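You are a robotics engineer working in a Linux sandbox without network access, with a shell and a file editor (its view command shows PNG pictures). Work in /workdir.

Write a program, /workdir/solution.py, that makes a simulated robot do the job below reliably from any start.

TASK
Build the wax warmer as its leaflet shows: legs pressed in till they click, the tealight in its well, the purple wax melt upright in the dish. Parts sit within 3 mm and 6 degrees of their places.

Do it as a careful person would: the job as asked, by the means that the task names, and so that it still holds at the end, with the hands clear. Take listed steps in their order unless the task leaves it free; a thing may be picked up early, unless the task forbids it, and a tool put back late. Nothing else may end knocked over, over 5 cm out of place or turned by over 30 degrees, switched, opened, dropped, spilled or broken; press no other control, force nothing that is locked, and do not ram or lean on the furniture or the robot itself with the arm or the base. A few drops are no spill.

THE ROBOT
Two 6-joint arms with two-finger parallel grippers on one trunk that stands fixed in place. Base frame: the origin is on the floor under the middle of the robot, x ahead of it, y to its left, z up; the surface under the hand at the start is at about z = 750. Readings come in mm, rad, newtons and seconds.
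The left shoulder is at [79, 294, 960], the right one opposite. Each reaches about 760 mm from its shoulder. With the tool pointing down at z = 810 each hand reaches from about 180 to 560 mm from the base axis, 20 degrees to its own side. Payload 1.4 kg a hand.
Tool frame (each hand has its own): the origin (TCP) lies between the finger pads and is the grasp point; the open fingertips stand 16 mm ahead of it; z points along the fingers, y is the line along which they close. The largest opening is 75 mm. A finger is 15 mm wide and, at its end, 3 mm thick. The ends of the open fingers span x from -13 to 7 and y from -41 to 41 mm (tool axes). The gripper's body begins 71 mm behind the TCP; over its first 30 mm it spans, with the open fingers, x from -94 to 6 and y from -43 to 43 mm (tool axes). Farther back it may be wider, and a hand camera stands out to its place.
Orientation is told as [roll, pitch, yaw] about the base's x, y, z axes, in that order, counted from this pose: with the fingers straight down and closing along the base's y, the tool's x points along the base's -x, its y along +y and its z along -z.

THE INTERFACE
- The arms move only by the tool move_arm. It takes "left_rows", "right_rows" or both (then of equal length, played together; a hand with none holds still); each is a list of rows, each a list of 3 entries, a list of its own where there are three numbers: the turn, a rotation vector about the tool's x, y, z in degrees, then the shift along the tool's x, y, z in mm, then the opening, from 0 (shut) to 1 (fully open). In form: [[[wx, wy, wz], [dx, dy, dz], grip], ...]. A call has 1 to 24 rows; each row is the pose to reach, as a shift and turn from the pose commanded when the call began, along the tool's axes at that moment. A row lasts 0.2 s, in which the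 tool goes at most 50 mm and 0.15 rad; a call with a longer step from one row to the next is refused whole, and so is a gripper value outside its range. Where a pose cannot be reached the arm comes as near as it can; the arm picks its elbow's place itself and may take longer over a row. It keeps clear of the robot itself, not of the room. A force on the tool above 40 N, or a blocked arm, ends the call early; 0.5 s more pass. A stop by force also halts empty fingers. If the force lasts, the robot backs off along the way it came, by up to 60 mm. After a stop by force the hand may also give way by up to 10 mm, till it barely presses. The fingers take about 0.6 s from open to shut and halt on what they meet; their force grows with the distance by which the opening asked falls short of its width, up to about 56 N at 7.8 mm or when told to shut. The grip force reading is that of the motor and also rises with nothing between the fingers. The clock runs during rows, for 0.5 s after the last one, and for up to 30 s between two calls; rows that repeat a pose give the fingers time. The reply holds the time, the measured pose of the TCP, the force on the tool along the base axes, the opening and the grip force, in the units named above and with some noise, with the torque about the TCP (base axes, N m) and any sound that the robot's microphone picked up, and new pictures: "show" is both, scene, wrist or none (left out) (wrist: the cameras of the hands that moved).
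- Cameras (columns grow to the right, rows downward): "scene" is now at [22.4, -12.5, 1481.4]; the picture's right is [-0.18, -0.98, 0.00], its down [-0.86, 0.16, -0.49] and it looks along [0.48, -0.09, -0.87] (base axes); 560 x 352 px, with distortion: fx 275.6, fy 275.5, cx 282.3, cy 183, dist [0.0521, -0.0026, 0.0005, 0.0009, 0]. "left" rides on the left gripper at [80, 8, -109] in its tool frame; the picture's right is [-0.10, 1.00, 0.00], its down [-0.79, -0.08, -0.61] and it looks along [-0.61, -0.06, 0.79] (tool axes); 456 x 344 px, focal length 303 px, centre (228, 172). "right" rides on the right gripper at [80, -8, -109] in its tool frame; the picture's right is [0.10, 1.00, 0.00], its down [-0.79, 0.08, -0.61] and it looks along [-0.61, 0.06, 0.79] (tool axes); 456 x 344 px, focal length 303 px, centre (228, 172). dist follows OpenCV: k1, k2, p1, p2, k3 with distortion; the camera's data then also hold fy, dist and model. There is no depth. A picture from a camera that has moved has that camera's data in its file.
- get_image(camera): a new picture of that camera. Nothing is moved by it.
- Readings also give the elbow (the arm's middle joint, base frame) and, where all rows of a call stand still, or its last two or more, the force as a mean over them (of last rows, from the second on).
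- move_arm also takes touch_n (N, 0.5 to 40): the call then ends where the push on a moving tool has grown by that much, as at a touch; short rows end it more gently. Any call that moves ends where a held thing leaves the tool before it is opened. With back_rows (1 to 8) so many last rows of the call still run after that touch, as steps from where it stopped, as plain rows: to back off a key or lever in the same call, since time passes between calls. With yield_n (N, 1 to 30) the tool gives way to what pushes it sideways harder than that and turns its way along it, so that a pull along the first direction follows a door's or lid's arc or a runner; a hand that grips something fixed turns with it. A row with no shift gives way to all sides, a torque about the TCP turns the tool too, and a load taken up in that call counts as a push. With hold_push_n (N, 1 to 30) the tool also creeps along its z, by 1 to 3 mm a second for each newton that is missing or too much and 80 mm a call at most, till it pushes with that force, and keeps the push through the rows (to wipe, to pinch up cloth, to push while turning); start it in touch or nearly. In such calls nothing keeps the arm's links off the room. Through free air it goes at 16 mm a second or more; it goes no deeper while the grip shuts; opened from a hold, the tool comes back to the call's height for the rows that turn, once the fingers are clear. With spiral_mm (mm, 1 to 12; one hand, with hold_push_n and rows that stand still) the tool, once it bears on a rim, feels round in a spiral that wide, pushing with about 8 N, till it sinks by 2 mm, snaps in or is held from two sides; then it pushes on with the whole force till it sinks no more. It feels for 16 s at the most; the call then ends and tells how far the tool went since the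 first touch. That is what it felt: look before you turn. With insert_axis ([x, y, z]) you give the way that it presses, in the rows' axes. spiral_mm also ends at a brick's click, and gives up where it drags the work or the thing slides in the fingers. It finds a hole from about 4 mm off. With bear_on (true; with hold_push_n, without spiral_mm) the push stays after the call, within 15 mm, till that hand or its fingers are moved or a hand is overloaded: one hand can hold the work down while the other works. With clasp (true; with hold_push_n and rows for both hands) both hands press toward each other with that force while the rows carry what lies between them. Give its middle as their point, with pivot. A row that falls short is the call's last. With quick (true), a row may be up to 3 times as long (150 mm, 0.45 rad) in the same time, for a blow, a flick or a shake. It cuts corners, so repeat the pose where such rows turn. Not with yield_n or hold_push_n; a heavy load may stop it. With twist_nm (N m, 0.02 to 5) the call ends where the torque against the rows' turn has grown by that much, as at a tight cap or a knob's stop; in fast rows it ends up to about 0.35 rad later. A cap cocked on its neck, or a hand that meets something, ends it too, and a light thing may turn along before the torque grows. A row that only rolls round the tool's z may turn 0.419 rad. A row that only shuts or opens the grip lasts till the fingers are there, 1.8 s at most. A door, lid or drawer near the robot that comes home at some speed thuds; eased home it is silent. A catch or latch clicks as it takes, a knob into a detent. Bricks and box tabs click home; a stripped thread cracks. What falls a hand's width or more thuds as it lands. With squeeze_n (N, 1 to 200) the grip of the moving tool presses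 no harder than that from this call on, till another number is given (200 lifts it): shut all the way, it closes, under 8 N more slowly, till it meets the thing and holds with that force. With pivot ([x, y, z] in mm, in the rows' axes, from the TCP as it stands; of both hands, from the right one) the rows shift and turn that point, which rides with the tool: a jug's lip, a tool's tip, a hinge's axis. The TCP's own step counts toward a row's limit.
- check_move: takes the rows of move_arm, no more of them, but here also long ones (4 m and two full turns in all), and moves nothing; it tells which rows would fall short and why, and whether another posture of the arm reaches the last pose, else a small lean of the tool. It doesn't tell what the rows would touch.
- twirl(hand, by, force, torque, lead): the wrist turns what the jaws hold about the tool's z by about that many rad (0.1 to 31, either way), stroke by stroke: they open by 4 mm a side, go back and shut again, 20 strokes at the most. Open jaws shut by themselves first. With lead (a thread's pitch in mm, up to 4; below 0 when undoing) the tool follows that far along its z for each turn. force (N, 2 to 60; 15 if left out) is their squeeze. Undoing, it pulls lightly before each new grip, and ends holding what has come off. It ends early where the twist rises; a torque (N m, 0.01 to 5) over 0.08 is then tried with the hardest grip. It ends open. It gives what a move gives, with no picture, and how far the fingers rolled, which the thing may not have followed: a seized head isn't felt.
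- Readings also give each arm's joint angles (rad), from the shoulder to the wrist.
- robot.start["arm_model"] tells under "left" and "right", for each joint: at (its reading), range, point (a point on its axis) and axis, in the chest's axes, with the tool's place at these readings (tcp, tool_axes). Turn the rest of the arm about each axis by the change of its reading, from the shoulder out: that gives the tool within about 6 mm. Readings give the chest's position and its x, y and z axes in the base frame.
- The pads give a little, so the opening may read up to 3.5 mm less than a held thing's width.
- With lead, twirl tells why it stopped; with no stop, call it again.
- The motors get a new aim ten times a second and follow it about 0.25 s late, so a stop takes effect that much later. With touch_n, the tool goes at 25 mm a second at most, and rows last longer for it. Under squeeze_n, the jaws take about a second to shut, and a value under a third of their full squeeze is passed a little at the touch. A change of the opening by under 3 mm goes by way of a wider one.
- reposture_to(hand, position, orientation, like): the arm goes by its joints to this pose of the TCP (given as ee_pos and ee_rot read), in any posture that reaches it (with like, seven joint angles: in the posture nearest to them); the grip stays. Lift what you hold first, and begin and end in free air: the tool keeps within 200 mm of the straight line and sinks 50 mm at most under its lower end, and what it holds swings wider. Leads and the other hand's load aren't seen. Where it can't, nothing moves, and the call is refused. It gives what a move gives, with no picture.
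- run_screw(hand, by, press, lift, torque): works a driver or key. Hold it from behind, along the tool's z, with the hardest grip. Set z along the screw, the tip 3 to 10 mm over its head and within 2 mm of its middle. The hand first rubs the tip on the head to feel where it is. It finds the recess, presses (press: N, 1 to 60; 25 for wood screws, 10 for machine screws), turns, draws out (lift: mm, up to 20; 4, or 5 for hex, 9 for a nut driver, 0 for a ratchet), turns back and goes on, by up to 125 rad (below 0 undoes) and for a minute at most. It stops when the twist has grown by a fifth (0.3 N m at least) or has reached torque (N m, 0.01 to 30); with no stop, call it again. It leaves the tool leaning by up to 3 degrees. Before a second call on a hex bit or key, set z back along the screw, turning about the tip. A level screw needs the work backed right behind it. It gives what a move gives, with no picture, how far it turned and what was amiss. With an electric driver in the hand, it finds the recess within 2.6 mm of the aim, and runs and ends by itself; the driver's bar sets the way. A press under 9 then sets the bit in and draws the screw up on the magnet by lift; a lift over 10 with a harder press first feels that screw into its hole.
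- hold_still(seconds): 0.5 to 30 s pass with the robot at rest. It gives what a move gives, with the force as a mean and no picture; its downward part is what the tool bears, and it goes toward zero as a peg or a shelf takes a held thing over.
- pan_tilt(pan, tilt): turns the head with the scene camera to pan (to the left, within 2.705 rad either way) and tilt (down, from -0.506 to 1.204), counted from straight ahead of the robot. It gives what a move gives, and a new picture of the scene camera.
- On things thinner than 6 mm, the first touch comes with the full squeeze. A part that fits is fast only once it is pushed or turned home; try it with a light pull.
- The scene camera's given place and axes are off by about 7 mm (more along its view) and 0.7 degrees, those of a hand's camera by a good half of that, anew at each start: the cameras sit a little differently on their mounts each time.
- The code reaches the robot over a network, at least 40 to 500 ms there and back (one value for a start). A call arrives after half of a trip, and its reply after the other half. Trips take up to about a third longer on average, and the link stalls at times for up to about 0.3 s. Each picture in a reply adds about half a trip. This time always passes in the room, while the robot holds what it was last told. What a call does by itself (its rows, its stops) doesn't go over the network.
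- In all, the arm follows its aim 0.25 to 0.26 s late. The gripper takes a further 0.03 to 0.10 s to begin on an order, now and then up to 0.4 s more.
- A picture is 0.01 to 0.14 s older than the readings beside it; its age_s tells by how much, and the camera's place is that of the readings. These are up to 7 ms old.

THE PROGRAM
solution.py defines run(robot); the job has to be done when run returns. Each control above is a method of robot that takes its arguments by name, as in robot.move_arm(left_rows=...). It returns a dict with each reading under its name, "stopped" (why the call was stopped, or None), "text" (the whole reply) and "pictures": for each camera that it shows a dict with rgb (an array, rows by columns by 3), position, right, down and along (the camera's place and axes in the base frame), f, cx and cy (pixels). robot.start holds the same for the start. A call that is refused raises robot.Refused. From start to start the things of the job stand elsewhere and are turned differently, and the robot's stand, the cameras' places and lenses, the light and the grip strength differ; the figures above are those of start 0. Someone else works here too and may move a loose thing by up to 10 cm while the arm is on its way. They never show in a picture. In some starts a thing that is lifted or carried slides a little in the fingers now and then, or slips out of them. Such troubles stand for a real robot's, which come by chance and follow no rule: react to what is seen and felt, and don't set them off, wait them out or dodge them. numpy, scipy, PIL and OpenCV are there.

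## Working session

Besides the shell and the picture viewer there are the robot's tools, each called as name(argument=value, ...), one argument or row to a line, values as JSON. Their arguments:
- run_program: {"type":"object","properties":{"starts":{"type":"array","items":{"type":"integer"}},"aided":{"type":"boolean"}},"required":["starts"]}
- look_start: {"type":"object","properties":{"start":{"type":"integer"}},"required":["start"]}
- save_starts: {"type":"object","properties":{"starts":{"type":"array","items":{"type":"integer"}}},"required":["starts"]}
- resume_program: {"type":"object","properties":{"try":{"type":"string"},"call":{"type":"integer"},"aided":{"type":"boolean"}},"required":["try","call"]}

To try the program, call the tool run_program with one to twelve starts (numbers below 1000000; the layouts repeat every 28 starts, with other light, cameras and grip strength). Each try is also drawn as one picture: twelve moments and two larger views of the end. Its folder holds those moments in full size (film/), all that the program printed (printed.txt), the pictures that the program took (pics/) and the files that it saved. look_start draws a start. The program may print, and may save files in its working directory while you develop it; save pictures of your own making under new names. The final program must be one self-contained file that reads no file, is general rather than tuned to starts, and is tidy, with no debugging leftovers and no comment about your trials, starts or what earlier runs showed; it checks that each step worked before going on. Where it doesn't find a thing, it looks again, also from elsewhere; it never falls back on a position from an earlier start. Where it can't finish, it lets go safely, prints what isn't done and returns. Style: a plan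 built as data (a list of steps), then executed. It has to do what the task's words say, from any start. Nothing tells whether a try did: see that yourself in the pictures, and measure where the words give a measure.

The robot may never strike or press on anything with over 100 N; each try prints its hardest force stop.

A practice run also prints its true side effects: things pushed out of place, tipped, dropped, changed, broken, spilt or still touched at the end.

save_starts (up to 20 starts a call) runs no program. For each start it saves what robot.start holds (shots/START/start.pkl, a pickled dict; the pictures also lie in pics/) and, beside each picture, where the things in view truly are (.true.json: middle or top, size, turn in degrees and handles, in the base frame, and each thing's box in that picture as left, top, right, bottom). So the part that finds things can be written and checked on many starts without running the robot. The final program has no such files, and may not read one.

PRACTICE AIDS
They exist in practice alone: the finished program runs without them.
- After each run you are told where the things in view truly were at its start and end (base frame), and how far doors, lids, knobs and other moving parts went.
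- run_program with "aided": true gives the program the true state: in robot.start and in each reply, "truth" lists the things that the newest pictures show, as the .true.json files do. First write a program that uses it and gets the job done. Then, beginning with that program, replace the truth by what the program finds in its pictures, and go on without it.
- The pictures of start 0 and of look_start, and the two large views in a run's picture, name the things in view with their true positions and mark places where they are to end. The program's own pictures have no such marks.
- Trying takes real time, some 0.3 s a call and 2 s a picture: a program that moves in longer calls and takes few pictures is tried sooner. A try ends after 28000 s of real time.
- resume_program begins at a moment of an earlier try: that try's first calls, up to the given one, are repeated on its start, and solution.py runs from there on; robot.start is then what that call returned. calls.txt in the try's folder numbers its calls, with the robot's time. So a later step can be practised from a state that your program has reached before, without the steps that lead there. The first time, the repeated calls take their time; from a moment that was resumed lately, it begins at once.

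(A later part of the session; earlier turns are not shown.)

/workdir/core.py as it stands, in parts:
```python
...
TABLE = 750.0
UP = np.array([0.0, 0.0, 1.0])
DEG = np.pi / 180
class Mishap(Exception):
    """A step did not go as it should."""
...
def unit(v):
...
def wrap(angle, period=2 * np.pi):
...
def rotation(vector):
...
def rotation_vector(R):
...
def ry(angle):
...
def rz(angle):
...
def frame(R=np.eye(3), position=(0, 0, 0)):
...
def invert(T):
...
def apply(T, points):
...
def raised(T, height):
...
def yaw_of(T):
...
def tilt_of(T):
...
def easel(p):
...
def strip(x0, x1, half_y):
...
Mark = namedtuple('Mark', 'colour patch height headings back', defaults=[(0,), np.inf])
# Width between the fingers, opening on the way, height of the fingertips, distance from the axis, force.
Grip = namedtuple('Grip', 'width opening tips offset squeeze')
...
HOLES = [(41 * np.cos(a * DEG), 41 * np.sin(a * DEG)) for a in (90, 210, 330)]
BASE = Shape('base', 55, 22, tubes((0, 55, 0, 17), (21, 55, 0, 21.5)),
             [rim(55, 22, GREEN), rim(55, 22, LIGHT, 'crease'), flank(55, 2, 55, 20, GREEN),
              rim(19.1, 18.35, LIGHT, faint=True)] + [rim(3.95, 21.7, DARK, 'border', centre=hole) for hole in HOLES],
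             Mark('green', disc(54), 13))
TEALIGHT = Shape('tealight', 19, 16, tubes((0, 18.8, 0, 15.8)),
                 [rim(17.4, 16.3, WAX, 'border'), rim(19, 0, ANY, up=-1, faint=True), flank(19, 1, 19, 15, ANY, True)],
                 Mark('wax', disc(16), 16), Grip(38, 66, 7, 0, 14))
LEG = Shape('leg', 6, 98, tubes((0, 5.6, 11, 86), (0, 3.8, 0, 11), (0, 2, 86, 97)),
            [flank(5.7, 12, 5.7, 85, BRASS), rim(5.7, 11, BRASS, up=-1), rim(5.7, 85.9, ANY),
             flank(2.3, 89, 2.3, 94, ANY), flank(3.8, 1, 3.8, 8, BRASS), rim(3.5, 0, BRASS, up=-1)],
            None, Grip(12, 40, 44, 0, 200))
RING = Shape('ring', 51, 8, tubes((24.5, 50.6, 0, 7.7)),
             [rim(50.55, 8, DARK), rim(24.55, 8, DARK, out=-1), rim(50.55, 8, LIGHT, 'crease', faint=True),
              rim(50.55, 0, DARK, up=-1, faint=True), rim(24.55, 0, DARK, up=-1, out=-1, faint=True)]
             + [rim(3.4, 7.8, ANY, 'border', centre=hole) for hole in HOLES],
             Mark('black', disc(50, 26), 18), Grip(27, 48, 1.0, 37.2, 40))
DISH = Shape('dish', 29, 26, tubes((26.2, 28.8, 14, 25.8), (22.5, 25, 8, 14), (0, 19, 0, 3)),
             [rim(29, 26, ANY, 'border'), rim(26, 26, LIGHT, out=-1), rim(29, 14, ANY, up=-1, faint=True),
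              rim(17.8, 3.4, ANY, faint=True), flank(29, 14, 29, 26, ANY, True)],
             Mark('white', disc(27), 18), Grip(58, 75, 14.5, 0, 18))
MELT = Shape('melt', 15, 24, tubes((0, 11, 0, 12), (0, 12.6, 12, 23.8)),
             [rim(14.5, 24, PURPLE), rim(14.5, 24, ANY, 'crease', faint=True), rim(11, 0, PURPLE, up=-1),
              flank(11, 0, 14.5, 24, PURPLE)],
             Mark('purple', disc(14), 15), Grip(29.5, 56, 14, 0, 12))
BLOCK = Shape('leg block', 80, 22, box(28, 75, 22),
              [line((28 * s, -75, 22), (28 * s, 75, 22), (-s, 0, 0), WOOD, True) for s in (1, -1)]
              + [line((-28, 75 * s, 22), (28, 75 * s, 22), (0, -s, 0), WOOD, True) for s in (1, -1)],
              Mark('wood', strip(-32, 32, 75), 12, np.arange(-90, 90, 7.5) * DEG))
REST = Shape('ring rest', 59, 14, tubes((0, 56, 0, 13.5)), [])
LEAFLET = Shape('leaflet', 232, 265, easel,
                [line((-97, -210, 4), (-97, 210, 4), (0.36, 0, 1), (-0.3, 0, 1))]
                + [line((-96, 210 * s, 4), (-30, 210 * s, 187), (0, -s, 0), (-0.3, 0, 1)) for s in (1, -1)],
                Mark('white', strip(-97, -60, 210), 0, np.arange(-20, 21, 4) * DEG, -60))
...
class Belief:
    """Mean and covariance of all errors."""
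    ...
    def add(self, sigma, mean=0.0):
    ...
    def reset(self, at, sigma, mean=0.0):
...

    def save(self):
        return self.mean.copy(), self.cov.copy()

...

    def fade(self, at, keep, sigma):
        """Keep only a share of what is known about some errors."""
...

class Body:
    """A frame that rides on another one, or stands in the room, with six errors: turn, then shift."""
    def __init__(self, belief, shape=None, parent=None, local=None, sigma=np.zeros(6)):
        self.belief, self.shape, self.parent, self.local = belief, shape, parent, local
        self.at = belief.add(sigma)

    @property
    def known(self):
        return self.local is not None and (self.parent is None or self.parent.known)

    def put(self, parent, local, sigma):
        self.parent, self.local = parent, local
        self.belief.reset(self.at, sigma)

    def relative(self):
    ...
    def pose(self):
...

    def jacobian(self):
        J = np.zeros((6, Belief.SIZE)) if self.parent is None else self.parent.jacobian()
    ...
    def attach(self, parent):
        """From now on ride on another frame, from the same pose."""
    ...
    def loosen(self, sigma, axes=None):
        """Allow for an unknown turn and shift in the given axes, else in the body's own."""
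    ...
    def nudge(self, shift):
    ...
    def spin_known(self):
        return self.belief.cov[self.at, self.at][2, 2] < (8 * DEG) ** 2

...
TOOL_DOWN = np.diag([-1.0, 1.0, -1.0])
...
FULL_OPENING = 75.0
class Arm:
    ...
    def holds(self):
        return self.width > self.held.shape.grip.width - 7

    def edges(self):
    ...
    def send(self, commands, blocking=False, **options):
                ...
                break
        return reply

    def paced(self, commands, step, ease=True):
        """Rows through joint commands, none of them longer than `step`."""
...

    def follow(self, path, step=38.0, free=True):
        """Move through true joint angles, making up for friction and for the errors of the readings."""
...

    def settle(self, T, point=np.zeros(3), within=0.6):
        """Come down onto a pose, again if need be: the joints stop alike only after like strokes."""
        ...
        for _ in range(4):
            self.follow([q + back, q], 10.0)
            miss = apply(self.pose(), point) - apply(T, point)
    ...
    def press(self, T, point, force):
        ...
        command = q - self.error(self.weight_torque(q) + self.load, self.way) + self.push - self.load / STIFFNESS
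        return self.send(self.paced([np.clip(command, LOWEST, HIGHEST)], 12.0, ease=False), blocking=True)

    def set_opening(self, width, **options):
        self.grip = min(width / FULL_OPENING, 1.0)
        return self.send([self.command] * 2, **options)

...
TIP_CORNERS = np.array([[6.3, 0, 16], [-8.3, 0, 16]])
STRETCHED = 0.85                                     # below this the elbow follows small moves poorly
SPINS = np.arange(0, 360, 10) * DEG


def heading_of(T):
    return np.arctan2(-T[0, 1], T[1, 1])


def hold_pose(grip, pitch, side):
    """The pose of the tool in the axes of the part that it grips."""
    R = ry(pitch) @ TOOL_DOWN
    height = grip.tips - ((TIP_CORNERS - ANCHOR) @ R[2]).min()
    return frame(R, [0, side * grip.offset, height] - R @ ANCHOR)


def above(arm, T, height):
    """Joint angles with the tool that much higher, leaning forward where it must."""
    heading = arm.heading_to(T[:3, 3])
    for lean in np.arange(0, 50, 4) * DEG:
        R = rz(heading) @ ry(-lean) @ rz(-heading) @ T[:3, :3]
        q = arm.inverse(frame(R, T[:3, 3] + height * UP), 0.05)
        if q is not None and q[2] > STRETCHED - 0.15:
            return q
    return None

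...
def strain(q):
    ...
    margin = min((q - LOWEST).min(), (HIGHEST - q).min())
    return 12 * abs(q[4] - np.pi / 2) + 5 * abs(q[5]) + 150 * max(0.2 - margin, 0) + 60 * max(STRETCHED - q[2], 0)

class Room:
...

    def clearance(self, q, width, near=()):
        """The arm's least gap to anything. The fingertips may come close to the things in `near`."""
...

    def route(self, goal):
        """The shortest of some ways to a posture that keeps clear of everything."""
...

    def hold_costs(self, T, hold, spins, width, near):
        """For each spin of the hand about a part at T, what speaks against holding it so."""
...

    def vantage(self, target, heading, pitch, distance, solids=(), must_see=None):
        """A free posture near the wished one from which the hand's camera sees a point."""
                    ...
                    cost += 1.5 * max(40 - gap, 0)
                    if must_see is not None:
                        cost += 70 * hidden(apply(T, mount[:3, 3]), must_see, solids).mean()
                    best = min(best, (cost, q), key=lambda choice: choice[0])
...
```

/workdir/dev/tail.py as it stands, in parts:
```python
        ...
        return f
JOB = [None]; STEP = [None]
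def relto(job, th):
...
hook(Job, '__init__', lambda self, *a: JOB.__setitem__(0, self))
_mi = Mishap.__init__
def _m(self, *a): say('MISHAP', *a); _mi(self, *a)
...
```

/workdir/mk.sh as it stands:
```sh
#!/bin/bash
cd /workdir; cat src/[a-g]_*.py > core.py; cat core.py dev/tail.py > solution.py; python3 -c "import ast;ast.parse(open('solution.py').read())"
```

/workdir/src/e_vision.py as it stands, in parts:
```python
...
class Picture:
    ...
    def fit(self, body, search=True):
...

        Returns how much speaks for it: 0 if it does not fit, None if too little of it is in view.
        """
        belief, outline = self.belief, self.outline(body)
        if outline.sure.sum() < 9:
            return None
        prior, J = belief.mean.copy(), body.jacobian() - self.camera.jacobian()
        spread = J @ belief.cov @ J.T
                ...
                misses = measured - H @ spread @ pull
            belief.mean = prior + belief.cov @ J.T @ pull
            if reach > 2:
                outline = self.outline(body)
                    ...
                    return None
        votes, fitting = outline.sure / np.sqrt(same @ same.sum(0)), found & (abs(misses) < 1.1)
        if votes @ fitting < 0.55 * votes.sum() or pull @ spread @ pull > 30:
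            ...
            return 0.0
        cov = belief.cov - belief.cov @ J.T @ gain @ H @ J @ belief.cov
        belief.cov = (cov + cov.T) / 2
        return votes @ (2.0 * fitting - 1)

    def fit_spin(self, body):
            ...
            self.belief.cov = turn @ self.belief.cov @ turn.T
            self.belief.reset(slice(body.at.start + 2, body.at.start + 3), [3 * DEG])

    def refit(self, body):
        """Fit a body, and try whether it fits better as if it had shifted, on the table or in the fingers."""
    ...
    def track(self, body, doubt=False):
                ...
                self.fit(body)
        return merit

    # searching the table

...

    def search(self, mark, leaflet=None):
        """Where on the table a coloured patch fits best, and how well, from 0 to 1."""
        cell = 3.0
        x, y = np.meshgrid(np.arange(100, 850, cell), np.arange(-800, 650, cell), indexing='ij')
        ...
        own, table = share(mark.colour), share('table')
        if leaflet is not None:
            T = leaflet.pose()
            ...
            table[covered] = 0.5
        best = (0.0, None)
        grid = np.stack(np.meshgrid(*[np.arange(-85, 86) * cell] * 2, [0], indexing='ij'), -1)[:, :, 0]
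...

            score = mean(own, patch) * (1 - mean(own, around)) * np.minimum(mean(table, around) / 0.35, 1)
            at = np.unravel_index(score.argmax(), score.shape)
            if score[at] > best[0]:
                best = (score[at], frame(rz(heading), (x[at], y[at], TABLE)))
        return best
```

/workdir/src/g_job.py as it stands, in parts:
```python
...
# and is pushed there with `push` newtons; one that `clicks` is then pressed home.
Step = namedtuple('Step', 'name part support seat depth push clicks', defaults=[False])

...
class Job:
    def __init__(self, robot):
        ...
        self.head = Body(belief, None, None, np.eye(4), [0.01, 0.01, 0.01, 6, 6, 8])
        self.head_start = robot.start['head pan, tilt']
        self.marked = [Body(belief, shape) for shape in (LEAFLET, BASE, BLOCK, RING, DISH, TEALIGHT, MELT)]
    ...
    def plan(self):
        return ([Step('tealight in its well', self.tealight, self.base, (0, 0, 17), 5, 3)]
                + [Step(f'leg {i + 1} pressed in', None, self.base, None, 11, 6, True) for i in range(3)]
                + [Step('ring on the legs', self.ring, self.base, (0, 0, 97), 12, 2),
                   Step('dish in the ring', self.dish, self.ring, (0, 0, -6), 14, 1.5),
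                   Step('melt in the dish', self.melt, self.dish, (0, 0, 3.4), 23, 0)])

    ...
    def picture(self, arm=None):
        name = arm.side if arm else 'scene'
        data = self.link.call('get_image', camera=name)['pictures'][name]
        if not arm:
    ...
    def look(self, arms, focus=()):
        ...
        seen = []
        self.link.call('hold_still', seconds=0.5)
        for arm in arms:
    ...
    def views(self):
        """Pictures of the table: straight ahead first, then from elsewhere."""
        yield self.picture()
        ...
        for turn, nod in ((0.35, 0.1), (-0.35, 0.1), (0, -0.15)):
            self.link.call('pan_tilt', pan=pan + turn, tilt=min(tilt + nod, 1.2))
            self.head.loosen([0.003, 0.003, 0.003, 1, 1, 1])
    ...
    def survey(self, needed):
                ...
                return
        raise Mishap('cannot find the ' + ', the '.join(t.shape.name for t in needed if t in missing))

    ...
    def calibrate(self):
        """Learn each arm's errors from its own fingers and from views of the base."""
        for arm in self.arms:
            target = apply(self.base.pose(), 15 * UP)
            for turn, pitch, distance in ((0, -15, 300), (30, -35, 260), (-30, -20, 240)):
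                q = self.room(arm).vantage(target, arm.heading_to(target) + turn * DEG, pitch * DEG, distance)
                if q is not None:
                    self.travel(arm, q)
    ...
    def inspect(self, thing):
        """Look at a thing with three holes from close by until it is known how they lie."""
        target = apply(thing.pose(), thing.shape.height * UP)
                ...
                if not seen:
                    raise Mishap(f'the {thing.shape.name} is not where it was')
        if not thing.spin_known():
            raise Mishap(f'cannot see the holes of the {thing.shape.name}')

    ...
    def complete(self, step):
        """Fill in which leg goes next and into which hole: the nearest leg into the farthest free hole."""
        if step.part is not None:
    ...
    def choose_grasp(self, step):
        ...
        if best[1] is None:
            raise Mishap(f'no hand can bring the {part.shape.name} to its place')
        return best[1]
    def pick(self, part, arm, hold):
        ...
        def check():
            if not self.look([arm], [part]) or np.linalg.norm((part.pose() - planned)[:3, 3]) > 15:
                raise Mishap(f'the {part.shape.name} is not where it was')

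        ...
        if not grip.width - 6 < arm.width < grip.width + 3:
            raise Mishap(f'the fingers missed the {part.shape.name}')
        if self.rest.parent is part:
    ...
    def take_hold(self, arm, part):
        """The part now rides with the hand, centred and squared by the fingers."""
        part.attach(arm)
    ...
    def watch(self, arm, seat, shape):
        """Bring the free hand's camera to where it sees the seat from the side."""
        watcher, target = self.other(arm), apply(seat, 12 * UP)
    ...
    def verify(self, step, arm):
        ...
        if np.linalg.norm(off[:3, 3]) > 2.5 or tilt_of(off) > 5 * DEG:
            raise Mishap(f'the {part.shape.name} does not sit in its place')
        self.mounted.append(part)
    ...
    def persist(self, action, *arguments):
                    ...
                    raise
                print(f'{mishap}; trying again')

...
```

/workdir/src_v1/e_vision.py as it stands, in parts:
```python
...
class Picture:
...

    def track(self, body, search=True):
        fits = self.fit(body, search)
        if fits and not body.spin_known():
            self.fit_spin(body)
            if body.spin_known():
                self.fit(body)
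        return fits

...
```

View /workdir/v/a.png

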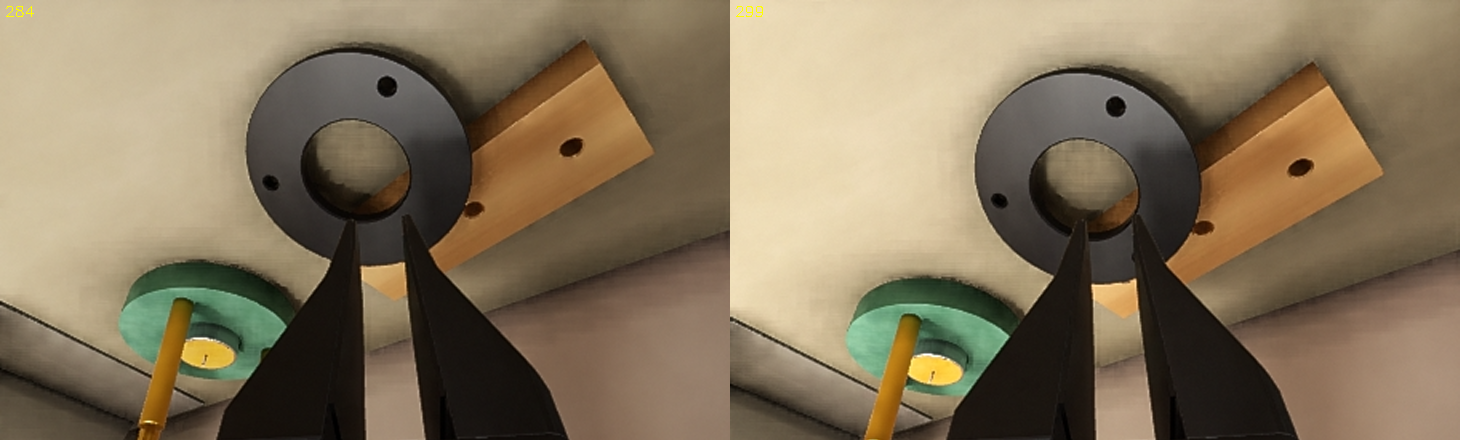

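```bash
cd /workdir && rm -rf src_v1 && cp -r src src_v1 && python3 - <<'E'
from ed import *
# ---- shapes
span('b', "# Width between the fingers", "HOLES = ", '''# Width between the fingers, opening on the way, heights of the fingertips, distance from the axis, force.
Grip = namedtuple('Grip', 'width opening tips offset squeeze')


@dataclass(eq=False)
class Shape:
    name: str
    radius: float
    height: float
    distance: object
    edges: list
    mark: Mark = None
    grip: Grip = None
    rests: tuple = ()              # tilt in degrees and height of the middle, for each way to lie on the table

    @property
    def keyed(self):
        return any(edge.keyed for edge in self.edges)

    def lying(self, heading, tilt, middle):
        R = rz(heading) @ ry(tilt * DEG)
        return frame(R, middle - R @ UP * self.height / 2)


''')
sub('b', "Grip(38, 66, 7, 0, 14))", "Grip(38, 66, (7,), 0, 14), ((0, 8), (90, 19), (180, 8)))")
sub('b', "None, Grip(12, 40, 44, 0, 200))", "Mark('wood', strip(-42, 42, 5), 6, np.arange(-90, 90, 6) * DEG), Grip(12, 40, (44, 60), 0, 200), ((90, 5.7),))")
sub('b', "Grip(27, 48, 1.0, 37.2, 40))", "Grip(27, 48, (1,), 37.2, 40), ((0, 4),))")
sub('b', "Grip(58, 75, 14.5, 0, 18))", "Grip(58, 75, (14.5,), 0, 18), ((0, 13), (80, 27), (180, 13)))")
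sub('b', "Grip(29.5, 56, 14, 0, 12))", "Grip(29.5, 56, (14,), 0, 12), ((0, 12), (82, 12.6), (180, 12)))")
# ---- belief
span('c', "    def save(self):", "    def fade(", "")
sub('c', """        self.at = belief.add(sigma)

    @property
    def known(self):
        return self.local is not None and (self.parent is None or self.parent.known)
""", """        self.at, self.lost = belief.add(sigma), local is None

    @property
    def known(self):
        return not self.lost and (self.parent is None or self.parent.known)

    def save(self):
        return self.parent, self.local, self.lost, self.belief.mean.copy(), self.belief.cov.copy()

    def restore(self, saved):
        self.parent, self.local, self.lost = saved[:3]
        self.belief.mean, self.belief.cov = saved[3].copy(), saved[4].copy()
""")
sub('c', "        self.parent, self.local = parent, local\n", "        self.parent, self.local, self.lost = parent, local, False\n")
sub('c', "    def jacobian(self):", """    def middle(self):
        return apply(self.pose(), UP * self.shape.height / 2)

    def jacobian(self):""")
sub('c', "return self.belief.cov[self.at, self.at][2, 2] < (8 * DEG) ** 2", "return not self.shape.keyed or self.belief.cov[self.at, self.at][2, 2] < (8 * DEG) ** 2")
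# ---- arm
span('d', "    def follow(self, path", "    def settle(", '''    def follow(self, path, step=38.0):
        """Move through true joint angles, making up for friction and for the errors of the readings."""
        commands, way, before = [], self.way, self.joints()
        for q in path:
            way = np.where(abs(q - before) > 0.004, np.sign(q - before), way)
            push = self.push + FRICTION * (way - self.way)
            commands.append(np.clip(q - self.error(self.weight_torque(q), way) + push, LOWEST, HIGHEST))
            before = q
        rows = self.paced(commands, step)
        self.way, self.push = way, push
        self.send(rows)

    def shortfall(self):
        return np.linalg.norm((self.forward(self.reading + self.push) - self.forward(self.command))[:3, 3])

    def fly(self, path, step=38.0):
        """Move through free air, where any shortfall is the arm's own."""
        self.follow(path, step)
        lag = np.clip(self.command - self.reading, -0.012, 0.012)
        self.push = (lag + FRICTION * self.way) / 2
        if self.shortfall() > 7:
            self.command = self.reading + self.push

    def feel(self, path, step):
        """Move close to things, which the hand is not to meet."""
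        self.follow(path, step)
        if self.shortfall() > 14:
            raise Mishap(f'the {self.side} hand met something')
        self.push = np.clip(self.command - self.reading, -0.03, 0.03)

    def line(self, T):
        """Joint angles along the straight line from here to a pose of the tool."""
        start = self.pose()
        turn, shift = rotation_vector(start[:3, :3].T @ T[:3, :3]), T[:3, 3] - start[:3, 3]
        shares = np.linspace(0, 1, int(np.linalg.norm(shift) / 20) + 2)[1:]
        return [self.reach(frame(start[:3, :3] @ rotation(turn * s), start[:3, 3] + shift * s)) for s in shares]

''')
sub('d', "self.follow([q + back, q], 10.0)", "self.feel([q + back, q], 10.0)")
sub('d', "        return self.send(self.paced([np.clip(command, LOWEST, HIGHEST)], 12.0, ease=False), blocking=True)",
 "        rows = self.paced([np.clip(command, LOWEST, HIGHEST)], 45.0 if force > 12 else 12.0, ease=False)\n        self.send(rows, blocking=True)")
sub('d', "        return self.send([self.command] * 2, **options)", "        self.send([self.command] * 2, **options)")
sub('d', "                break\n        return reply\n", "                return\n")
sub('d', "        return self.width > self.held.shape.grip.width - 7\n", "        return self.width > self.held.shape.grip.width - 7 and not self.held.lost\n")
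sub('d', """            for arm in self.arms:
                arm.take_reading()
""", """            for arm in self.arms:
                arm.take_reading()
                if arm.held and f'({arm.side} hand): the held thing left' in reply['text']:
                    arm.held.lost = True
""")
# ---- vision
sub('e', "Returns how much speaks for it: 0 if it does not fit, None if too little of it is in view.",
 "Returns how much speaks for it: less than 0 if it does not fit, 0 if too little of it is in view.")
sub('e', """        if outline.sure.sum() < 9:
            return None
        prior""", """        if outline.sure.sum() < 9:
            return 0.0
        prior""")
sub('e', """                    belief.mean = prior
                    return None""", """                    belief.mean = prior
                    return 0.0""")
span('e', "        votes, fitting = ", "        cov = belief.cov - ", """        merit = outline.sure / np.sqrt(same @ same.sum(0)) @ ((found & (abs(misses) < 1.1)) - 0.55)
        if merit <= 0 or pull @ spread @ pull > 30:
            belief.mean = prior
            return np.clip(merit, -2, -0.5)
""")
sub('e', "        return votes @ (2.0 * fitting - 1)\n", "        return merit\n")
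span('e', "    def refit(self, body):", "    # searching the table", '''    def track(self, body, search=True):
        fits = self.fit(body, search) > 0
        if fits and not body.spin_known():
            self.fit_spin(body)
        return fits

''')
sub('e', """            self.belief.reset(slice(body.at.start + 2, body.at.start + 3), [3 * DEG])
""", """            self.belief.reset(slice(body.at.start + 2, body.at.start + 3), [3 * DEG])
            self.fit(body)
""")
span('e', "    def search(self, mark", "        cell = 3.0", '''    def covered(self, bodies, points):
        """Which points lie behind some of the given bodies."""
        cover = np.zeros(self.image.shape[:2], np.float32)
        for body in bodies:
            across, up = np.linspace(-1, 1, 61) * (body.shape.radius + 3), np.linspace(0, body.shape.height, 12)
            grid = np.stack(np.meshgrid(across, across, up), -1)
            corners = self.project(apply(body.pose(), grid[body.shape.distance(grid) < 4]))[0]
            cv2.fillConvexPoly(cover, cv2.convexHull(np.int32(np.clip(corners, -2000, 2000))), 1.0)
        return sample(cover, self.project(points)[0]) > 0.3

    def search(self, mark, wall, alike=(), alone=True):
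        """Where before the wall a coloured patch fits best, and how well, from 0 to 1.

        Known things of `alike` colour are left out; a patch that is `alone` has bare table round it.
        """
''')
span('e', "        if leaflet is not None:", "        best = (0.0, None)", """        covered = self.covered(alike, points)
        own[covered | (x > wall + 30)] = 0
        table[covered] = 0.5
""")
sub('e', "            score = mean(own, patch) * (1 - mean(own, around)) * np.minimum(mean(table, around) / 0.35, 1)\n",
 "            score = mean(own, patch) * (1 - mean(own, around))\n            if alone:\n                score *= np.minimum(mean(table, around) / 0.35, 1)\n")
open('/workdir/src/e_vision.py','a').write('''def weigh(pictures, body, guesses):
    """Keep that guess about a body which the pictures bear out best, and return how much speaks for it.

    `guesses` changes the belief for one guess after the other, and yields a head start for each.
    """
    before, best = body.save(), (-np.inf, 0.0, None)
    for favour in guesses:
        merit = sum(picture.fit(body) for picture in pictures)
        if merit + favour > best[0]:
            best = (merit + favour, merit, body.save())
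        body.restore(before)
    if best[1] > 0:
        body.restore(best[2])
    return best[1]


def shifts(body):
    """Guesses that a body is where it is believed, or has shifted a little in the fingers or on its support."""
    yield 1.0
    if isinstance(body.parent, Arm):
        for slide in np.arange(0, 0.4 * body.shape.height, 7):
            body.nudge(-slide * UP)
            body.loosen([0.02, 0.12, 0.03, 4, 0.5, 4], body.parent.pose())
            yield 0.0
    else:
        turns = body.shape.keyed or body.shape is BLOCK or tilt_of(body.pose()) > 0.5
        sigma = [0.1, 0.1, 0, 4, 4, 4] if body.parent else [0, 0, 0.2 * turns, 10, 10, 0]
        body.loosen(sigma, frame(position=body.middle()))
        yield 0.0


''')
# ---- planning
span('f', "def heading_of(", "def above(", '''def heading_of(T):
    return np.arctan2(-T[0, 1], T[1, 1])


def hold_poses(grip):
    """Poses of the tool in the axes of a part that it grips, by kind and by spin; and the pitch of each kind."""
    poses, pitches = [], []
    for pitch, tips, side in product(np.arange(-175, 181, 5), grip.tips, (1, -1) if grip.offset else (1,)):
        R = ry(pitch * DEG) @ TOOL_DOWN
        height = tips - ((TIP_CORNERS - ANCHOR) @ R[2]).min() if abs(pitch) <= 65 else tips + 5
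        poses.append(frame(R, [0, side * grip.offset, height] - R @ ANCHOR))
        pitches.append(pitch)
    return SPINS @ np.array(poses)[:, None], np.array(pitches)


def opening_for(shape, T):
    return shape.grip.opening if tilt_of(T) < 0.8 else min(shape.grip.width + 16, FULL_OPENING)


''')
sub('f', "SPINS = np.arange(0, 360, 10) * DEG", "SPINS = np.array([frame(rz(spin * DEG)) for spin in range(0, 360, 10)])")
sub('f', "60 * max(STRETCHED - q[2], 0)", "400 * max(STRETCHED - q[2], 0)")
sub('f', "STRETCHED = 0.85 ", "STRETCHED = 0.95 ")
sub('f', "q[2] > STRETCHED - 0.15", "q[2] > STRETCHED - 0.2")
span('f', "    def clearance(self", "    def route(", '''    def gaps(self, centres, radii, but=None):
        """For each sphere, its gap to the nearest thing other than `but`."""
        p = centres - self.leaflet
        table, wall = p[:, 2], 97 - p[:, 0]
        next_table = np.minimum(np.maximum(720 - p[:, 1], p[:, 2] - 130), easel(p - [-95, 985, 0]))
        other = (np.linalg.norm(centres[:, None] - self.other[0], axis=2) - self.other[1]).min(1) - 33
        things = [thing.shape.distance(apply(T, centres)) for thing, T in self.things if thing is not but]
        return np.min([table, wall, next_table, other, *things], 0) - radii

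    def clearance(self, q, width):
        """The least gap of the arm and its load to anything."""
        centres, radii, _ = self.arm.spheres(q, width)
        load = apply(self.arm.forward(q), self.load)
        return self.gaps(np.vstack([centres, load]), np.r_[radii, np.zeros(len(load))]).min()

    def grip_gaps(self, q, width, part):
        """The least gaps of the arm and of its fingertips to anything but the part that they are at."""
        centres, radii, tips = self.arm.spheres(q, width)
        gaps = self.gaps(centres, radii, part)
        return gaps[~tips].min(), gaps[tips].min()

''')
span('f', "    def hold_costs(", "    def vantage(", '''    def hold_costs(self, part, hands, width, slack):
        """What speaks against each of some poses of the hand at a part. The tips may lack `slack` of room."""
        costs = np.full(hands.shape[:-2], np.inf)
        for index in zip(*np.nonzero((hands[..., 2, 2] < -0.41) & (abs(hands[..., 2, 1]) < 0.38))):
            hand = hands[index]
            q = self.arm.inverse(hand, 0.07)
            if q is None or q[2] < STRETCHED - 0.3 or self.arm.inverse(raised(hand, 35), 0.04) is None:
                continue
            gap, tip_gap = self.grip_gaps(q, width, part)
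            if gap < 2 or tip_gap < -slack:
                continue
            for height in (35, 85):
                lifted = above(self.arm, hand, height)
                gap = -1 if lifted is None else min(gap, *self.grip_gaps(lifted, width, part))
            if gap > 2:
                costs[index] = strain(q) + 600 / min(gap, 25) + 100 * abs(hand[2, 1]) + 4 * max(8 - tip_gap, 0)
        return costs

''')
E
rm src/g_job.py
cat > src/g_scene.py <<'E'
# ---------------------------------------------------------------- the things on the table

SLOTS = [frame(position=(0, y, 11)) for y in (-50, 0, 50)]           # of the legs, in their block


class Scene:
    """The things on the table, and the ways to find them."""

    def __init__(self, robot):
        self.belief = belief = Belief()
        self.link = Link(robot, belief)
        self.arms = self.link.arms
        self.head = Body(belief, None, None, np.eye(4), [0.01, 0.01, 0.01, 6, 6, 8])
        self.ahead = self.gaze = tuple(robot.start['head pan, tilt'])
        self.untouched = [Body(belief, shape) for shape in (LEAFLET, BASE, BLOCK, RING, DISH, TEALIGHT, MELT)]
        self.leaflet, self.base, self.block, self.ring, self.dish, self.tealight, self.melt = self.untouched
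        self.legs = [Body(belief, LEG, self.block, slot, [0.012, 0.012, 0, 1, 1, 0.4]) for slot in SLOTS]
        self.rest = Body(belief, REST, self.ring, frame(position=(0, 0, -14)))
        self.bodies = self.untouched + self.legs + [self.rest]

    def things(self):
        return [thing for thing in self.bodies if thing.known]

    def other(self, arm):
        return self.arms[1 - self.arms.index(arm)]

    def room(self, arm):
        return Room(arm, self.other(arm), self.things(), self.leaflet)

    def wall(self):
        return self.leaflet.pose()[0, 3] + 97 if self.leaflet.known else np.inf

    def disturb(self, part):
        """The part is no longer as it was laid out."""
        if part in self.untouched:
            self.untouched.remove(part)
        if self.rest.parent is part:
            self.rest.attach(None)

    # moving about

    def travel(self, arm, goal):
        if abs(goal - arm.joints()).max() > 0.06:
            arm.fly(self.room(arm).route(goal))

    def park(self):
        """Take both arms out of the view; one may have to wait for the other."""
        first, second = sorted(self.arms, key=lambda arm: arm.held is not None)
        for turn, arm in enumerate((first, second, first)):
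            try:
                if abs(arm.park - arm.joints()).max() > 0.2:
                    self.travel(arm, tucked(arm, arm.joints()))
                    self.travel(arm, arm.park)
            except Mishap:
                if turn:
                    raise

    def face(self, arm, target, turn=0, pitch=-20, distance=220, must_see=()):
        """Bring a hand's camera to where it sees a point, if it can."""
        solids = [thing for thing in self.things() if not isinstance(thing.parent, Arm)]
        q = self.room(arm).vantage(target, arm.heading_to(target) + turn, pitch * DEG, distance, solids, must_see)
        if q is not None:
            arm.set_opening(FULL_OPENING)
            self.travel(arm, q)
        return q is not None

    # looking

    def picture(self, arm=None):
        name = arm.side if arm else 'scene'
        data = self.link.call('get_image', camera=name)['pictures'][name]
        if not arm:
            self.head.local = camera_pose(data)
        return Picture(data, arm.camera if arm else self.head, self.things() + self.arms)

    def look(self, arms, focus=()):
        """Correct the belief by the hands' pictures. Returns them, and the things in `focus` that were missed."""
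        self.link.call('hold_still', seconds=0.5)
        pictures = [self.picture(arm) for arm in arms]
        missed = [thing for thing in focus if weigh(pictures, thing, shifts(thing)) <= 0]
        for picture, thing in product(pictures, self.things()):
            if thing in focus and thing not in missed and not thing.spin_known():
                picture.fit_spin(thing)
            elif thing not in focus and thing not in (self.leaflet, self.rest):
                picture.track(thing)
        return pictures, missed

    def expect(self, arms, *things):
        for thing in self.look(arms, things)[1]:
            raise Mishap(f'the {thing.shape.name} is not where it was')

    def views(self):
        """Pictures of the table: straight ahead first, then from elsewhere."""
        for turn, nod in ((0, 0), (0.35, 0.1), (-0.35, 0.1), (0, -0.15)):
            self.park()
            gaze = (self.ahead[0] + turn, min(self.ahead[1] + nod, 1.2))
            if gaze != self.gaze:
                self.link.call('pan_tilt', pan=gaze[0], tilt=gaze[1])
                self.head.loosen([0.003, 0.003, 0.003, 1, 1, 1])
                self.gaze = gaze
            yield self.picture()
        for arm, swing in product([arm for arm in self.arms if not arm.held], (0.0, 0.5)):
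            self.park()
            self.travel(arm, np.r_[swing, arm.park[1:]])
            yield self.picture(arm)

    def survey(self, needed):
        """Find the things that are laid out, or see that they are still where they were."""
        missing = self.untouched
        for picture in self.views():
            missing = [thing for thing in missing if not self.locate(picture, thing)]
            if not any(thing in missing for thing in needed):
                return
        raise Mishap('cannot find the ' + ', the '.join(t.shape.name for t in needed if t in missing))

    def locate(self, picture, thing):
        """Find a standing thing in a picture of the table; the leaflet comes first."""
        if thing.known and (thing is self.leaflet or picture.fit(thing) > 0):
            return True
        if not (self.leaflet.known or thing is self.leaflet):
            return False
        score, T = picture.search(thing.shape.mark, self.wall(), [self.leaflet] * self.leaflet.known)
        if score < 0.4:
            return False
        if thing.known:
            if np.linalg.norm((T - thing.pose())[:2, 3]) < 10:
                return True
            if thing.shape.keyed:
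                T[:3, :3] = rz(yaw_of(thing.pose()))
            elif (T[:3, 0] @ thing.pose()[:3, 0]) < 0:
                T = T @ frame(rz(np.pi))
        spin = 1.0 if thing.shape.keyed else 0.06 if len(thing.shape.mark.headings) > 1 else 0
        sigma = [0.002, 0.002, spin, 15, 15, 6 if thing is self.ring and thing.known else 0.3]
        thing.put(None, raised(T, 14 * (thing is self.ring)), sigma)
        picture.solids = self.things() + self.arms
        picture.track(thing, search=False)
        return True

    def calibrate(self):
        """Learn each arm's errors from views of the base."""
        for arm in self.arms:
            for turn, pitch, distance in ((0, -15, 300), (30, -35, 260), (-30, -20, 240)):
                if self.face(arm, self.base.middle(), turn * DEG, pitch, distance):
                    self.expect([arm], self.base)
            self.park()

    def inspect(self, thing):
        """Look at a thing with three holes from close by until it is known how they lie."""
        target = apply(thing.pose(), thing.shape.height * UP)
        arms = sorted(self.arms, key=lambda arm: abs(np.linalg.norm(target - arm.shoulder) - 420))
        for distance, arm in product((220, 190), arms):
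            if not thing.spin_known() and not arm.held and self.face(arm, target, 0, -12, distance):
                self.expect([arm], thing)
                self.park()
        if not thing.spin_known():
            raise Mishap(f'cannot see the holes of the {thing.shape.name}')

    # a part that has gone astray

    def find(self, part, homes):
        """Search for a part, in its homes (support, pose) and wherever its colour shows, and see how it lies."""
        spots, tried, last = [support.pose() @ seat for support, seat in homes], [], part.middle()
        for picture in self.views():
            spots += self.sightings(picture, part)
            for spot in sorted(spots, key=lambda spot: np.linalg.norm(spot[:2, 3] - last[:2])):
                if all(np.linalg.norm(spot - old) > 15 for old in tried):
                    tried.append(spot)
                    if self.identify(part, spot, homes):
                        return self.park()
        raise Mishap(f'cannot find the {part.shape.name}')

    def sightings(self, picture, part):
        """Where the part's colour shows, on the table or on whatever the line of sight meets first."""
        mark, warm = part.shape.mark, (BLOCK, REST, LEG, TEALIGHT)
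        alike = [thing for thing in self.things() if thing is self.leaflet or (part.shape in warm and thing.shape in warm)]
        score, T = picture.search(mark, self.wall(), alike, alone=False)
        if score < 0.25:
            return []
        point = T[:3, 3] + mark.height * UP
        ray = point + np.arange(160, -1, -2)[:, None] * unit(picture.camera.pose()[:3, 3] - point)
        met = np.min([thing.distance(ray) for thing in self.things() if thing.shape is not LEG], 0) < 5
        return [frame(T[:3, :3], ray[met.argmax()] if met.any() else point)]

    def identify(self, part, spot, homes):
        point = spot[:3, 3]
        self.park()
        arms = sorted(self.arms, key=lambda arm: np.linalg.norm(point - arm.shoulder))
        arms = [arm for arm in arms if self.face(arm, point, must_see=[point + 10 * UP])]
        pictures = self.look(arms)[0]
        for picture in pictures:
            picture.solids.append(part)
        if weigh(pictures, part, self.guesses(part, spot, homes)) > 3:
            return True
        part.lost = True
        return False

    def guesses(self, part, spot, homes):
        """The ways in which a part may lie near a spot: at home, flat on the table, or leaning on something."""
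        shape, point = part.shape, spot[:3, 3]
        spin = [0, 0, 1.0 * shape.keyed, 0, 0, 0]
        for support, seat in homes:
            if np.linalg.norm((support.pose() @ seat - spot)[:2, 3]) < 70:
                part.put(support, raised(seat, 2), np.add(spin, [0.05, 0.05, 0, 2, 2, 3]))
                yield 1.0
        turns = 2 if shape is LEG else 10
        for (rest, height), lean, turn in product(shape.rests, (None, 0, 18, -18), range(turns)):
            tilt = rest + (lean or 0)
            if 0 <= tilt <= 180 and (tilt % 180 or not turn) and (not lean or shape is LEG or rest == 0):
                middle = np.r_[point[:2], TABLE + height] if lean is None else point
                part.put(None, shape.lying(yaw_of(spot) + 2 * np.pi * turn / turns, tilt, middle), spin)
                heading = 0.5 * turns ** 0.5 / 7 * bool(tilt % 180)
                sigma = [0.005, 0.005, heading, 9, 9, 0.3] if lean is None else [0.12, 0.12, heading, 9, 9, 9]
                part.loosen(sigma, frame(position=middle))
                yield 1.0 if lean is None else 0.0


E
cat > src/h_job.py <<'E'
# ---------------------------------------------------------------- the job

# The part goes to `seat` in the support's axes (in the room's, with no support), sinking `depth` from where it
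# could first touch, and is pushed there with `push` newtons; one that `clicks` is then pressed home.
Step = namedtuple('Step', 'name part support seat depth push clicks', defaults=[False])

PRESSES = (9, 12, 17, 23, 30)
ATTEMPTS = 7


def seat_at(x, y, z):
    return frame(position=(x, y, z))


class Job(Scene):
    def __init__(self, robot):
        super().__init__(robot)
        self.mounted = []

    def plan(self):
        return [Step('tealight in its well', self.tealight, self.base, seat_at(0, 0, 17), 5, 3),
                Step('first leg pressed in', None, self.base, None, 11, 6, True),
                Step('second leg pressed in', None, self.base, None, 11, 6, True),
                Step('third leg pressed in', None, self.base, None, 11, 6, True),
                Step('ring on the legs', self.ring, self.base, seat_at(0, 0, 97), 12, 2),
                Step('dish in the ring', self.dish, self.ring, seat_at(0, 0, -6), 14, 1.5),
                Step('melt in the dish', self.melt, self.dish, seat_at(0, 0, 5), 21, 0)]

    def complete(self, step):
        """Fill in which leg goes next and into which hole: the nearest leg into the farthest free hole."""
        if step.part is not None:
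            return step
        away = lambda T: np.linalg.norm(T[:2, 3])
        leg = min((leg for leg in self.legs if leg not in self.mounted),
                  key=lambda leg: (leg.known and leg.parent is self.block, away(leg.pose())))
        holes = self.vacant(self.base, [seat_at(*hole, 11) for hole in HOLES], leg)
        return step._replace(part=leg, seat=max(holes, key=lambda hole: away(self.base.pose() @ hole)))

    def vacant(self, support, holes, leg):
        taken = [other.relative() for other in self.legs if other is not leg and other.parent is support]
        return [hole for hole in holes if all(np.linalg.norm((T - hole)[:2, 3]) > 20 for T in taken)]

    def seat_pose(self, step):
        T = step.seat if step.support is None else step.support.pose() @ step.seat
        if step.support is self.dish:
            T[:2, 3] = (T[:2, 3] + self.base.pose()[:2, 3]) / 2
        return T

    def offset(self, step):
        return (step.part.pose() - self.seat_pose(step))[:3, 3]

    def entered(self, step):
        """Whether a leg is far enough in its hole to stick there."""
        offset = self.offset(step)
        return step.clicks and offset[2] < step.depth - 2.5 and np.linalg.norm(offset[:2]) < 3 and self.upright(step)

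    def upright(self, step):
        return tilt_of(invert(self.seat_pose(step)) @ step.part.pose()) < 5 * DEG

    def seated(self, step):
        return np.linalg.norm(self.offset(step)) < 2.4 and self.upright(step)

    # choosing a grasp

    def stops(self, part):
        """Places to put a part down and take it anew: its block, or free spots on the table."""
        stops, shape, spots = [], part.shape, []
        if shape is LEG:
            stops += [Step('leg put back', part, self.block, slot, 11, 2) for slot in self.vacant(self.block, SLOTS, part)]
        grid = self.leaflet.pose()[:3, 3] + list(product(range(-230, -60, 20), range(0, 640, 20), [10]))
        free = np.min([thing.distance(grid) for thing in self.things() if thing is not part], 0)
        free -= 0.1 * abs(grid[:, 0] - 330)
        for i in np.argsort(-free):
            if free[i] > max(shape.radius, shape.height / 2) + 12 and len(spots) < 4:
                if all(np.linalg.norm(grid[i] - spot) > 110 for spot in spots):
                    spots.append(grid[i])
        for spot, (tilt, height) in product(spots, shape.rests[:2]):
            for heading in np.arange(0, 360 if tilt else 1, 30) * DEG:
                seat = shape.lying(heading, tilt, np.r_[spot[:2], TABLE + height])
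                stops.append(Step(f'{shape.name} put down', part, None, seat, 4, 1))
        return stops

    def grasp_costs(self, part, T, holds, width=None):
        """The cost of each hold with each arm for a part at T; the spins that come to the same are pooled."""
        slack = 0.5 if tilt_of(T) < 0.1 else 5.0
        width = width or opening_for(part.shape, T)
        costs = np.array([self.room(arm).hold_costs(part, T @ holds, width, slack) for arm in self.arms])
        return costs.reshape(2, len(holds), 3 if part.shape.keyed else len(SPINS), -1)

    def carry_costs(self, step, arm):
        """The cost of bringing the held part to a seat, for each spin of it."""
        spins = SPINS[::12] if step.part.shape.keyed and step.support else SPINS
        hands = self.seat_pose(step) @ spins @ invert(step.part.relative())
        return self.room(arm).hold_costs(step.part, hands, arm.width + 8, 3.0), hands

    def next_move(self, step):
        """The arm and hold for the part, and where it goes with them: to its seat, or to a stop on the way."""
        part, (holds, pitches) = step.part, hold_poses(step.part.shape.grip)
        carrier = part.parent if isinstance(part.parent, Arm) else None
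        if carrier and (self.entered(step) or self.carry_costs(step, carrier)[0].min() < np.inf):
            return carrier, None, step
        seat, usable = self.seat_pose(step), (pitches >= -65) & (pitches <= -15)
        goal = self.grasp_costs(part, seat, holds * usable[:, None, None, None], part.shape.grip.width + 8).min(2)
        goal += (0.7 * abs(pitches + 24) + 1.5 * np.maximum(-pitches - 35, 0) + 0.5 * holds[:, 0, 2, 3])[:, None]
        picks = None if carrier else self.grasp_costs(part, part.pose(), holds)
        if carrier or np.isinf(picks.min(2) + goal).all():
            stops = self.stops(part)
            costs = np.array([goal] + [self.grasp_costs(part, self.seat_pose(stop), holds).min(2) for stop in stops])
            flat = costs.reshape(len(costs), -1)
            links, left = (flat[:, None] + flat).min(2) + 100, np.r_[0, np.full(len(stops), np.inf)]
            for _ in range(3):
                left = np.minimum(left, (links + left).min(1))
            if carrier:
                totals = [self.carry_costs(stop, carrier)[0].min() + min(more, 1e4) for stop, more in zip(stops, left[1:])]
                if min(totals, default=np.inf) == np.inf:
                    raise Mishap(f'cannot put the {part.shape.name} down')
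                return carrier, None, stops[np.argmin(totals)]
            best = ((flat + picks.min(2).ravel()).min(1) + left).argmin()
            step, goal = ([step] + stops)[best], costs[best] + left[best]
        totals = (picks + goal[:, :, None]).reshape(2, *holds.shape[:2])
        if totals.min() == np.inf:
            raise Mishap(f'no hand can bring the {part.shape.name} to its place')
        side, kind, spin = np.unravel_index(totals.argmin(), totals.shape)
        return self.arms[side], holds[kind, spin], step

    # taking a part

    def pick(self, part, arm, hold):
        grip, planned = part.shape.grip, part.pose()
        opening = opening_for(part.shape, planned)
        tip_gap = self.room(arm).grip_gaps(arm.reach(planned @ hold), opening, part)[1]
        hand = lambda gap: raised(part.pose() @ hold, gap + max(0.7 - tip_gap, 0))

        def check():
            if self.look([arm], [part])[1] or np.linalg.norm((part.pose() - planned)[:3, 3]) > 15:
                self.disturb(part)
                part.lost = True
                raise Mishap(f'the {part.shape.name} is not where it was')

        arm.set_opening(opening)
        self.travel(arm, above(arm, hand(0), 85))
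        check()
        arm.feel(arm.line(hand(33)), 20.0)
        check()
        arm.settle(hand(20), ANCHOR, 1.0)
        check()
        arm.follow(arm.line(hand(0)), 6.0)
        check()
        arm.set_opening(0, squeeze_n=grip.squeeze)
        self.disturb(part)
        if not grip.width - 6 < arm.width < grip.width + 3:
            part.lost = True
            raise Mishap(f'the fingers missed the {part.shape.name}')
        self.take_hold(arm, part)

    def take_hold(self, arm, part):
        """The part now rides with the hand, centred and squared by the fingers."""
        T, offset = invert(arm.pose()) @ part.pose(), part.shape.grip.offset
        along = apply(invert(T), ANCHOR)[2] * UP
        R = rotation(np.cross(T[:3, 2], unit(T[:3, 2] * [1, 0, 1]))) @ T[:3, :3]
        point = apply(T, along)
        point[1] = np.sign(point[1]) * offset
        part.put(arm, frame(R, point - R @ along), np.zeros(6))
        askew = 0.03 if offset else 0.008
        part.loosen([askew, 0.025, askew, 1.2, 0.5, 1.2], arm.pose())
        arm.held = part
        self.belief.fade(arm.drift, 0.8, DRIFT)

    def check_hold(self, arm, *others, watched=False):
        """See that the part is still in the fingers, and how."""
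        part = arm.held
        if arm.holds():
            part.loosen([0.002, 0.01, 0.003, 0.5, 0.05, 0.6], arm.pose())
            self.expect([arm, self.other(arm)][:1 + watched], *others, part)
        if not arm.holds():
            raise Mishap(f'the {part.shape.name} slipped out of the fingers')

    # placing a part

    def place(self, step, arm):
        anchors = [] if step.support is None else [self.block if step.support is self.block else self.base]
        if not self.entered(step):
            self.carry(step, arm)
        watched = bool(anchors) and self.watch(step, arm)
        check = lambda: self.check_hold(arm, *anchors, watched=watched)
        check()
        for _ in range(5):
            if not self.entered(step):
                arm.feel(arm.line(self.hand_pose(step, step.depth + 10)), 12.0)
                for _ in range(3):
                    arm.settle(self.hand_pose(step, step.depth + 3), step.part.relative()[:3, 3])
                    check()
                    if np.linalg.norm(self.offset(step)[:2]) < (0.8 if anchors else 8):
                        break
            if self.sink(step, arm) and step.clicks:
                self.mounted.append(step.part)
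                return self.release(arm, step.support)
            check()
            if not step.clicks and self.offset(step)[2] < (3 if anchors else 6):
                return self.release(arm, step.support)
        raise Mishap(f'the {step.part.shape.name} does not go into its place')

    def carry(self, step, arm):
        if self.room(arm).clearance(arm.joints(), arm.width) < 20:
            arm.fly(arm.line(raised(arm.pose(), 32)), 12.0)
        costs, hands = self.carry_costs(step, arm)
        if costs.min() == np.inf:
            raise Mishap(f'cannot bring the {step.part.shape.name} to its place as it is held')
        self.travel(arm, above(arm, hands[costs.argmin()], step.depth + 40))
        self.check_hold(arm)
        arm.feel(arm.line(self.hand_pose(step, step.depth + 20)), 12.0)

    def hand_pose(self, step, gap):
        """The pose of the hand that holds the part squarely over its seat."""
        seat = self.seat_pose(step)
        spin = yaw_of(invert(seat) @ step.part.pose())
        if step.part.shape.keyed and step.support:
            spin -= wrap(spin, 120 * DEG)
        return raised(seat @ frame(rz(spin)) @ invert(step.part.relative()), gap)

    def watch(self, step, arm):
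        """Bring the free hand's camera to where it sees the seat from the side."""
        watcher, seat, height = self.other(arm), self.seat_pose(step), step.part.shape.height
        target = apply(seat, 12 * UP)
        turn = wrap(heading_of(arm.pose()) - watcher.sign * 75 * DEG - watcher.heading_to(target))
        must_see = apply(seat, [(0, 0, z) for z in (height if height < 30 else 14, 28, 40)])
        return self.face(watcher, target, turn, -20, 245, must_see)

    def sink(self, step, arm):
        """Lower the part straight into its seat, push it, and ease off. Tells whether it clicked."""
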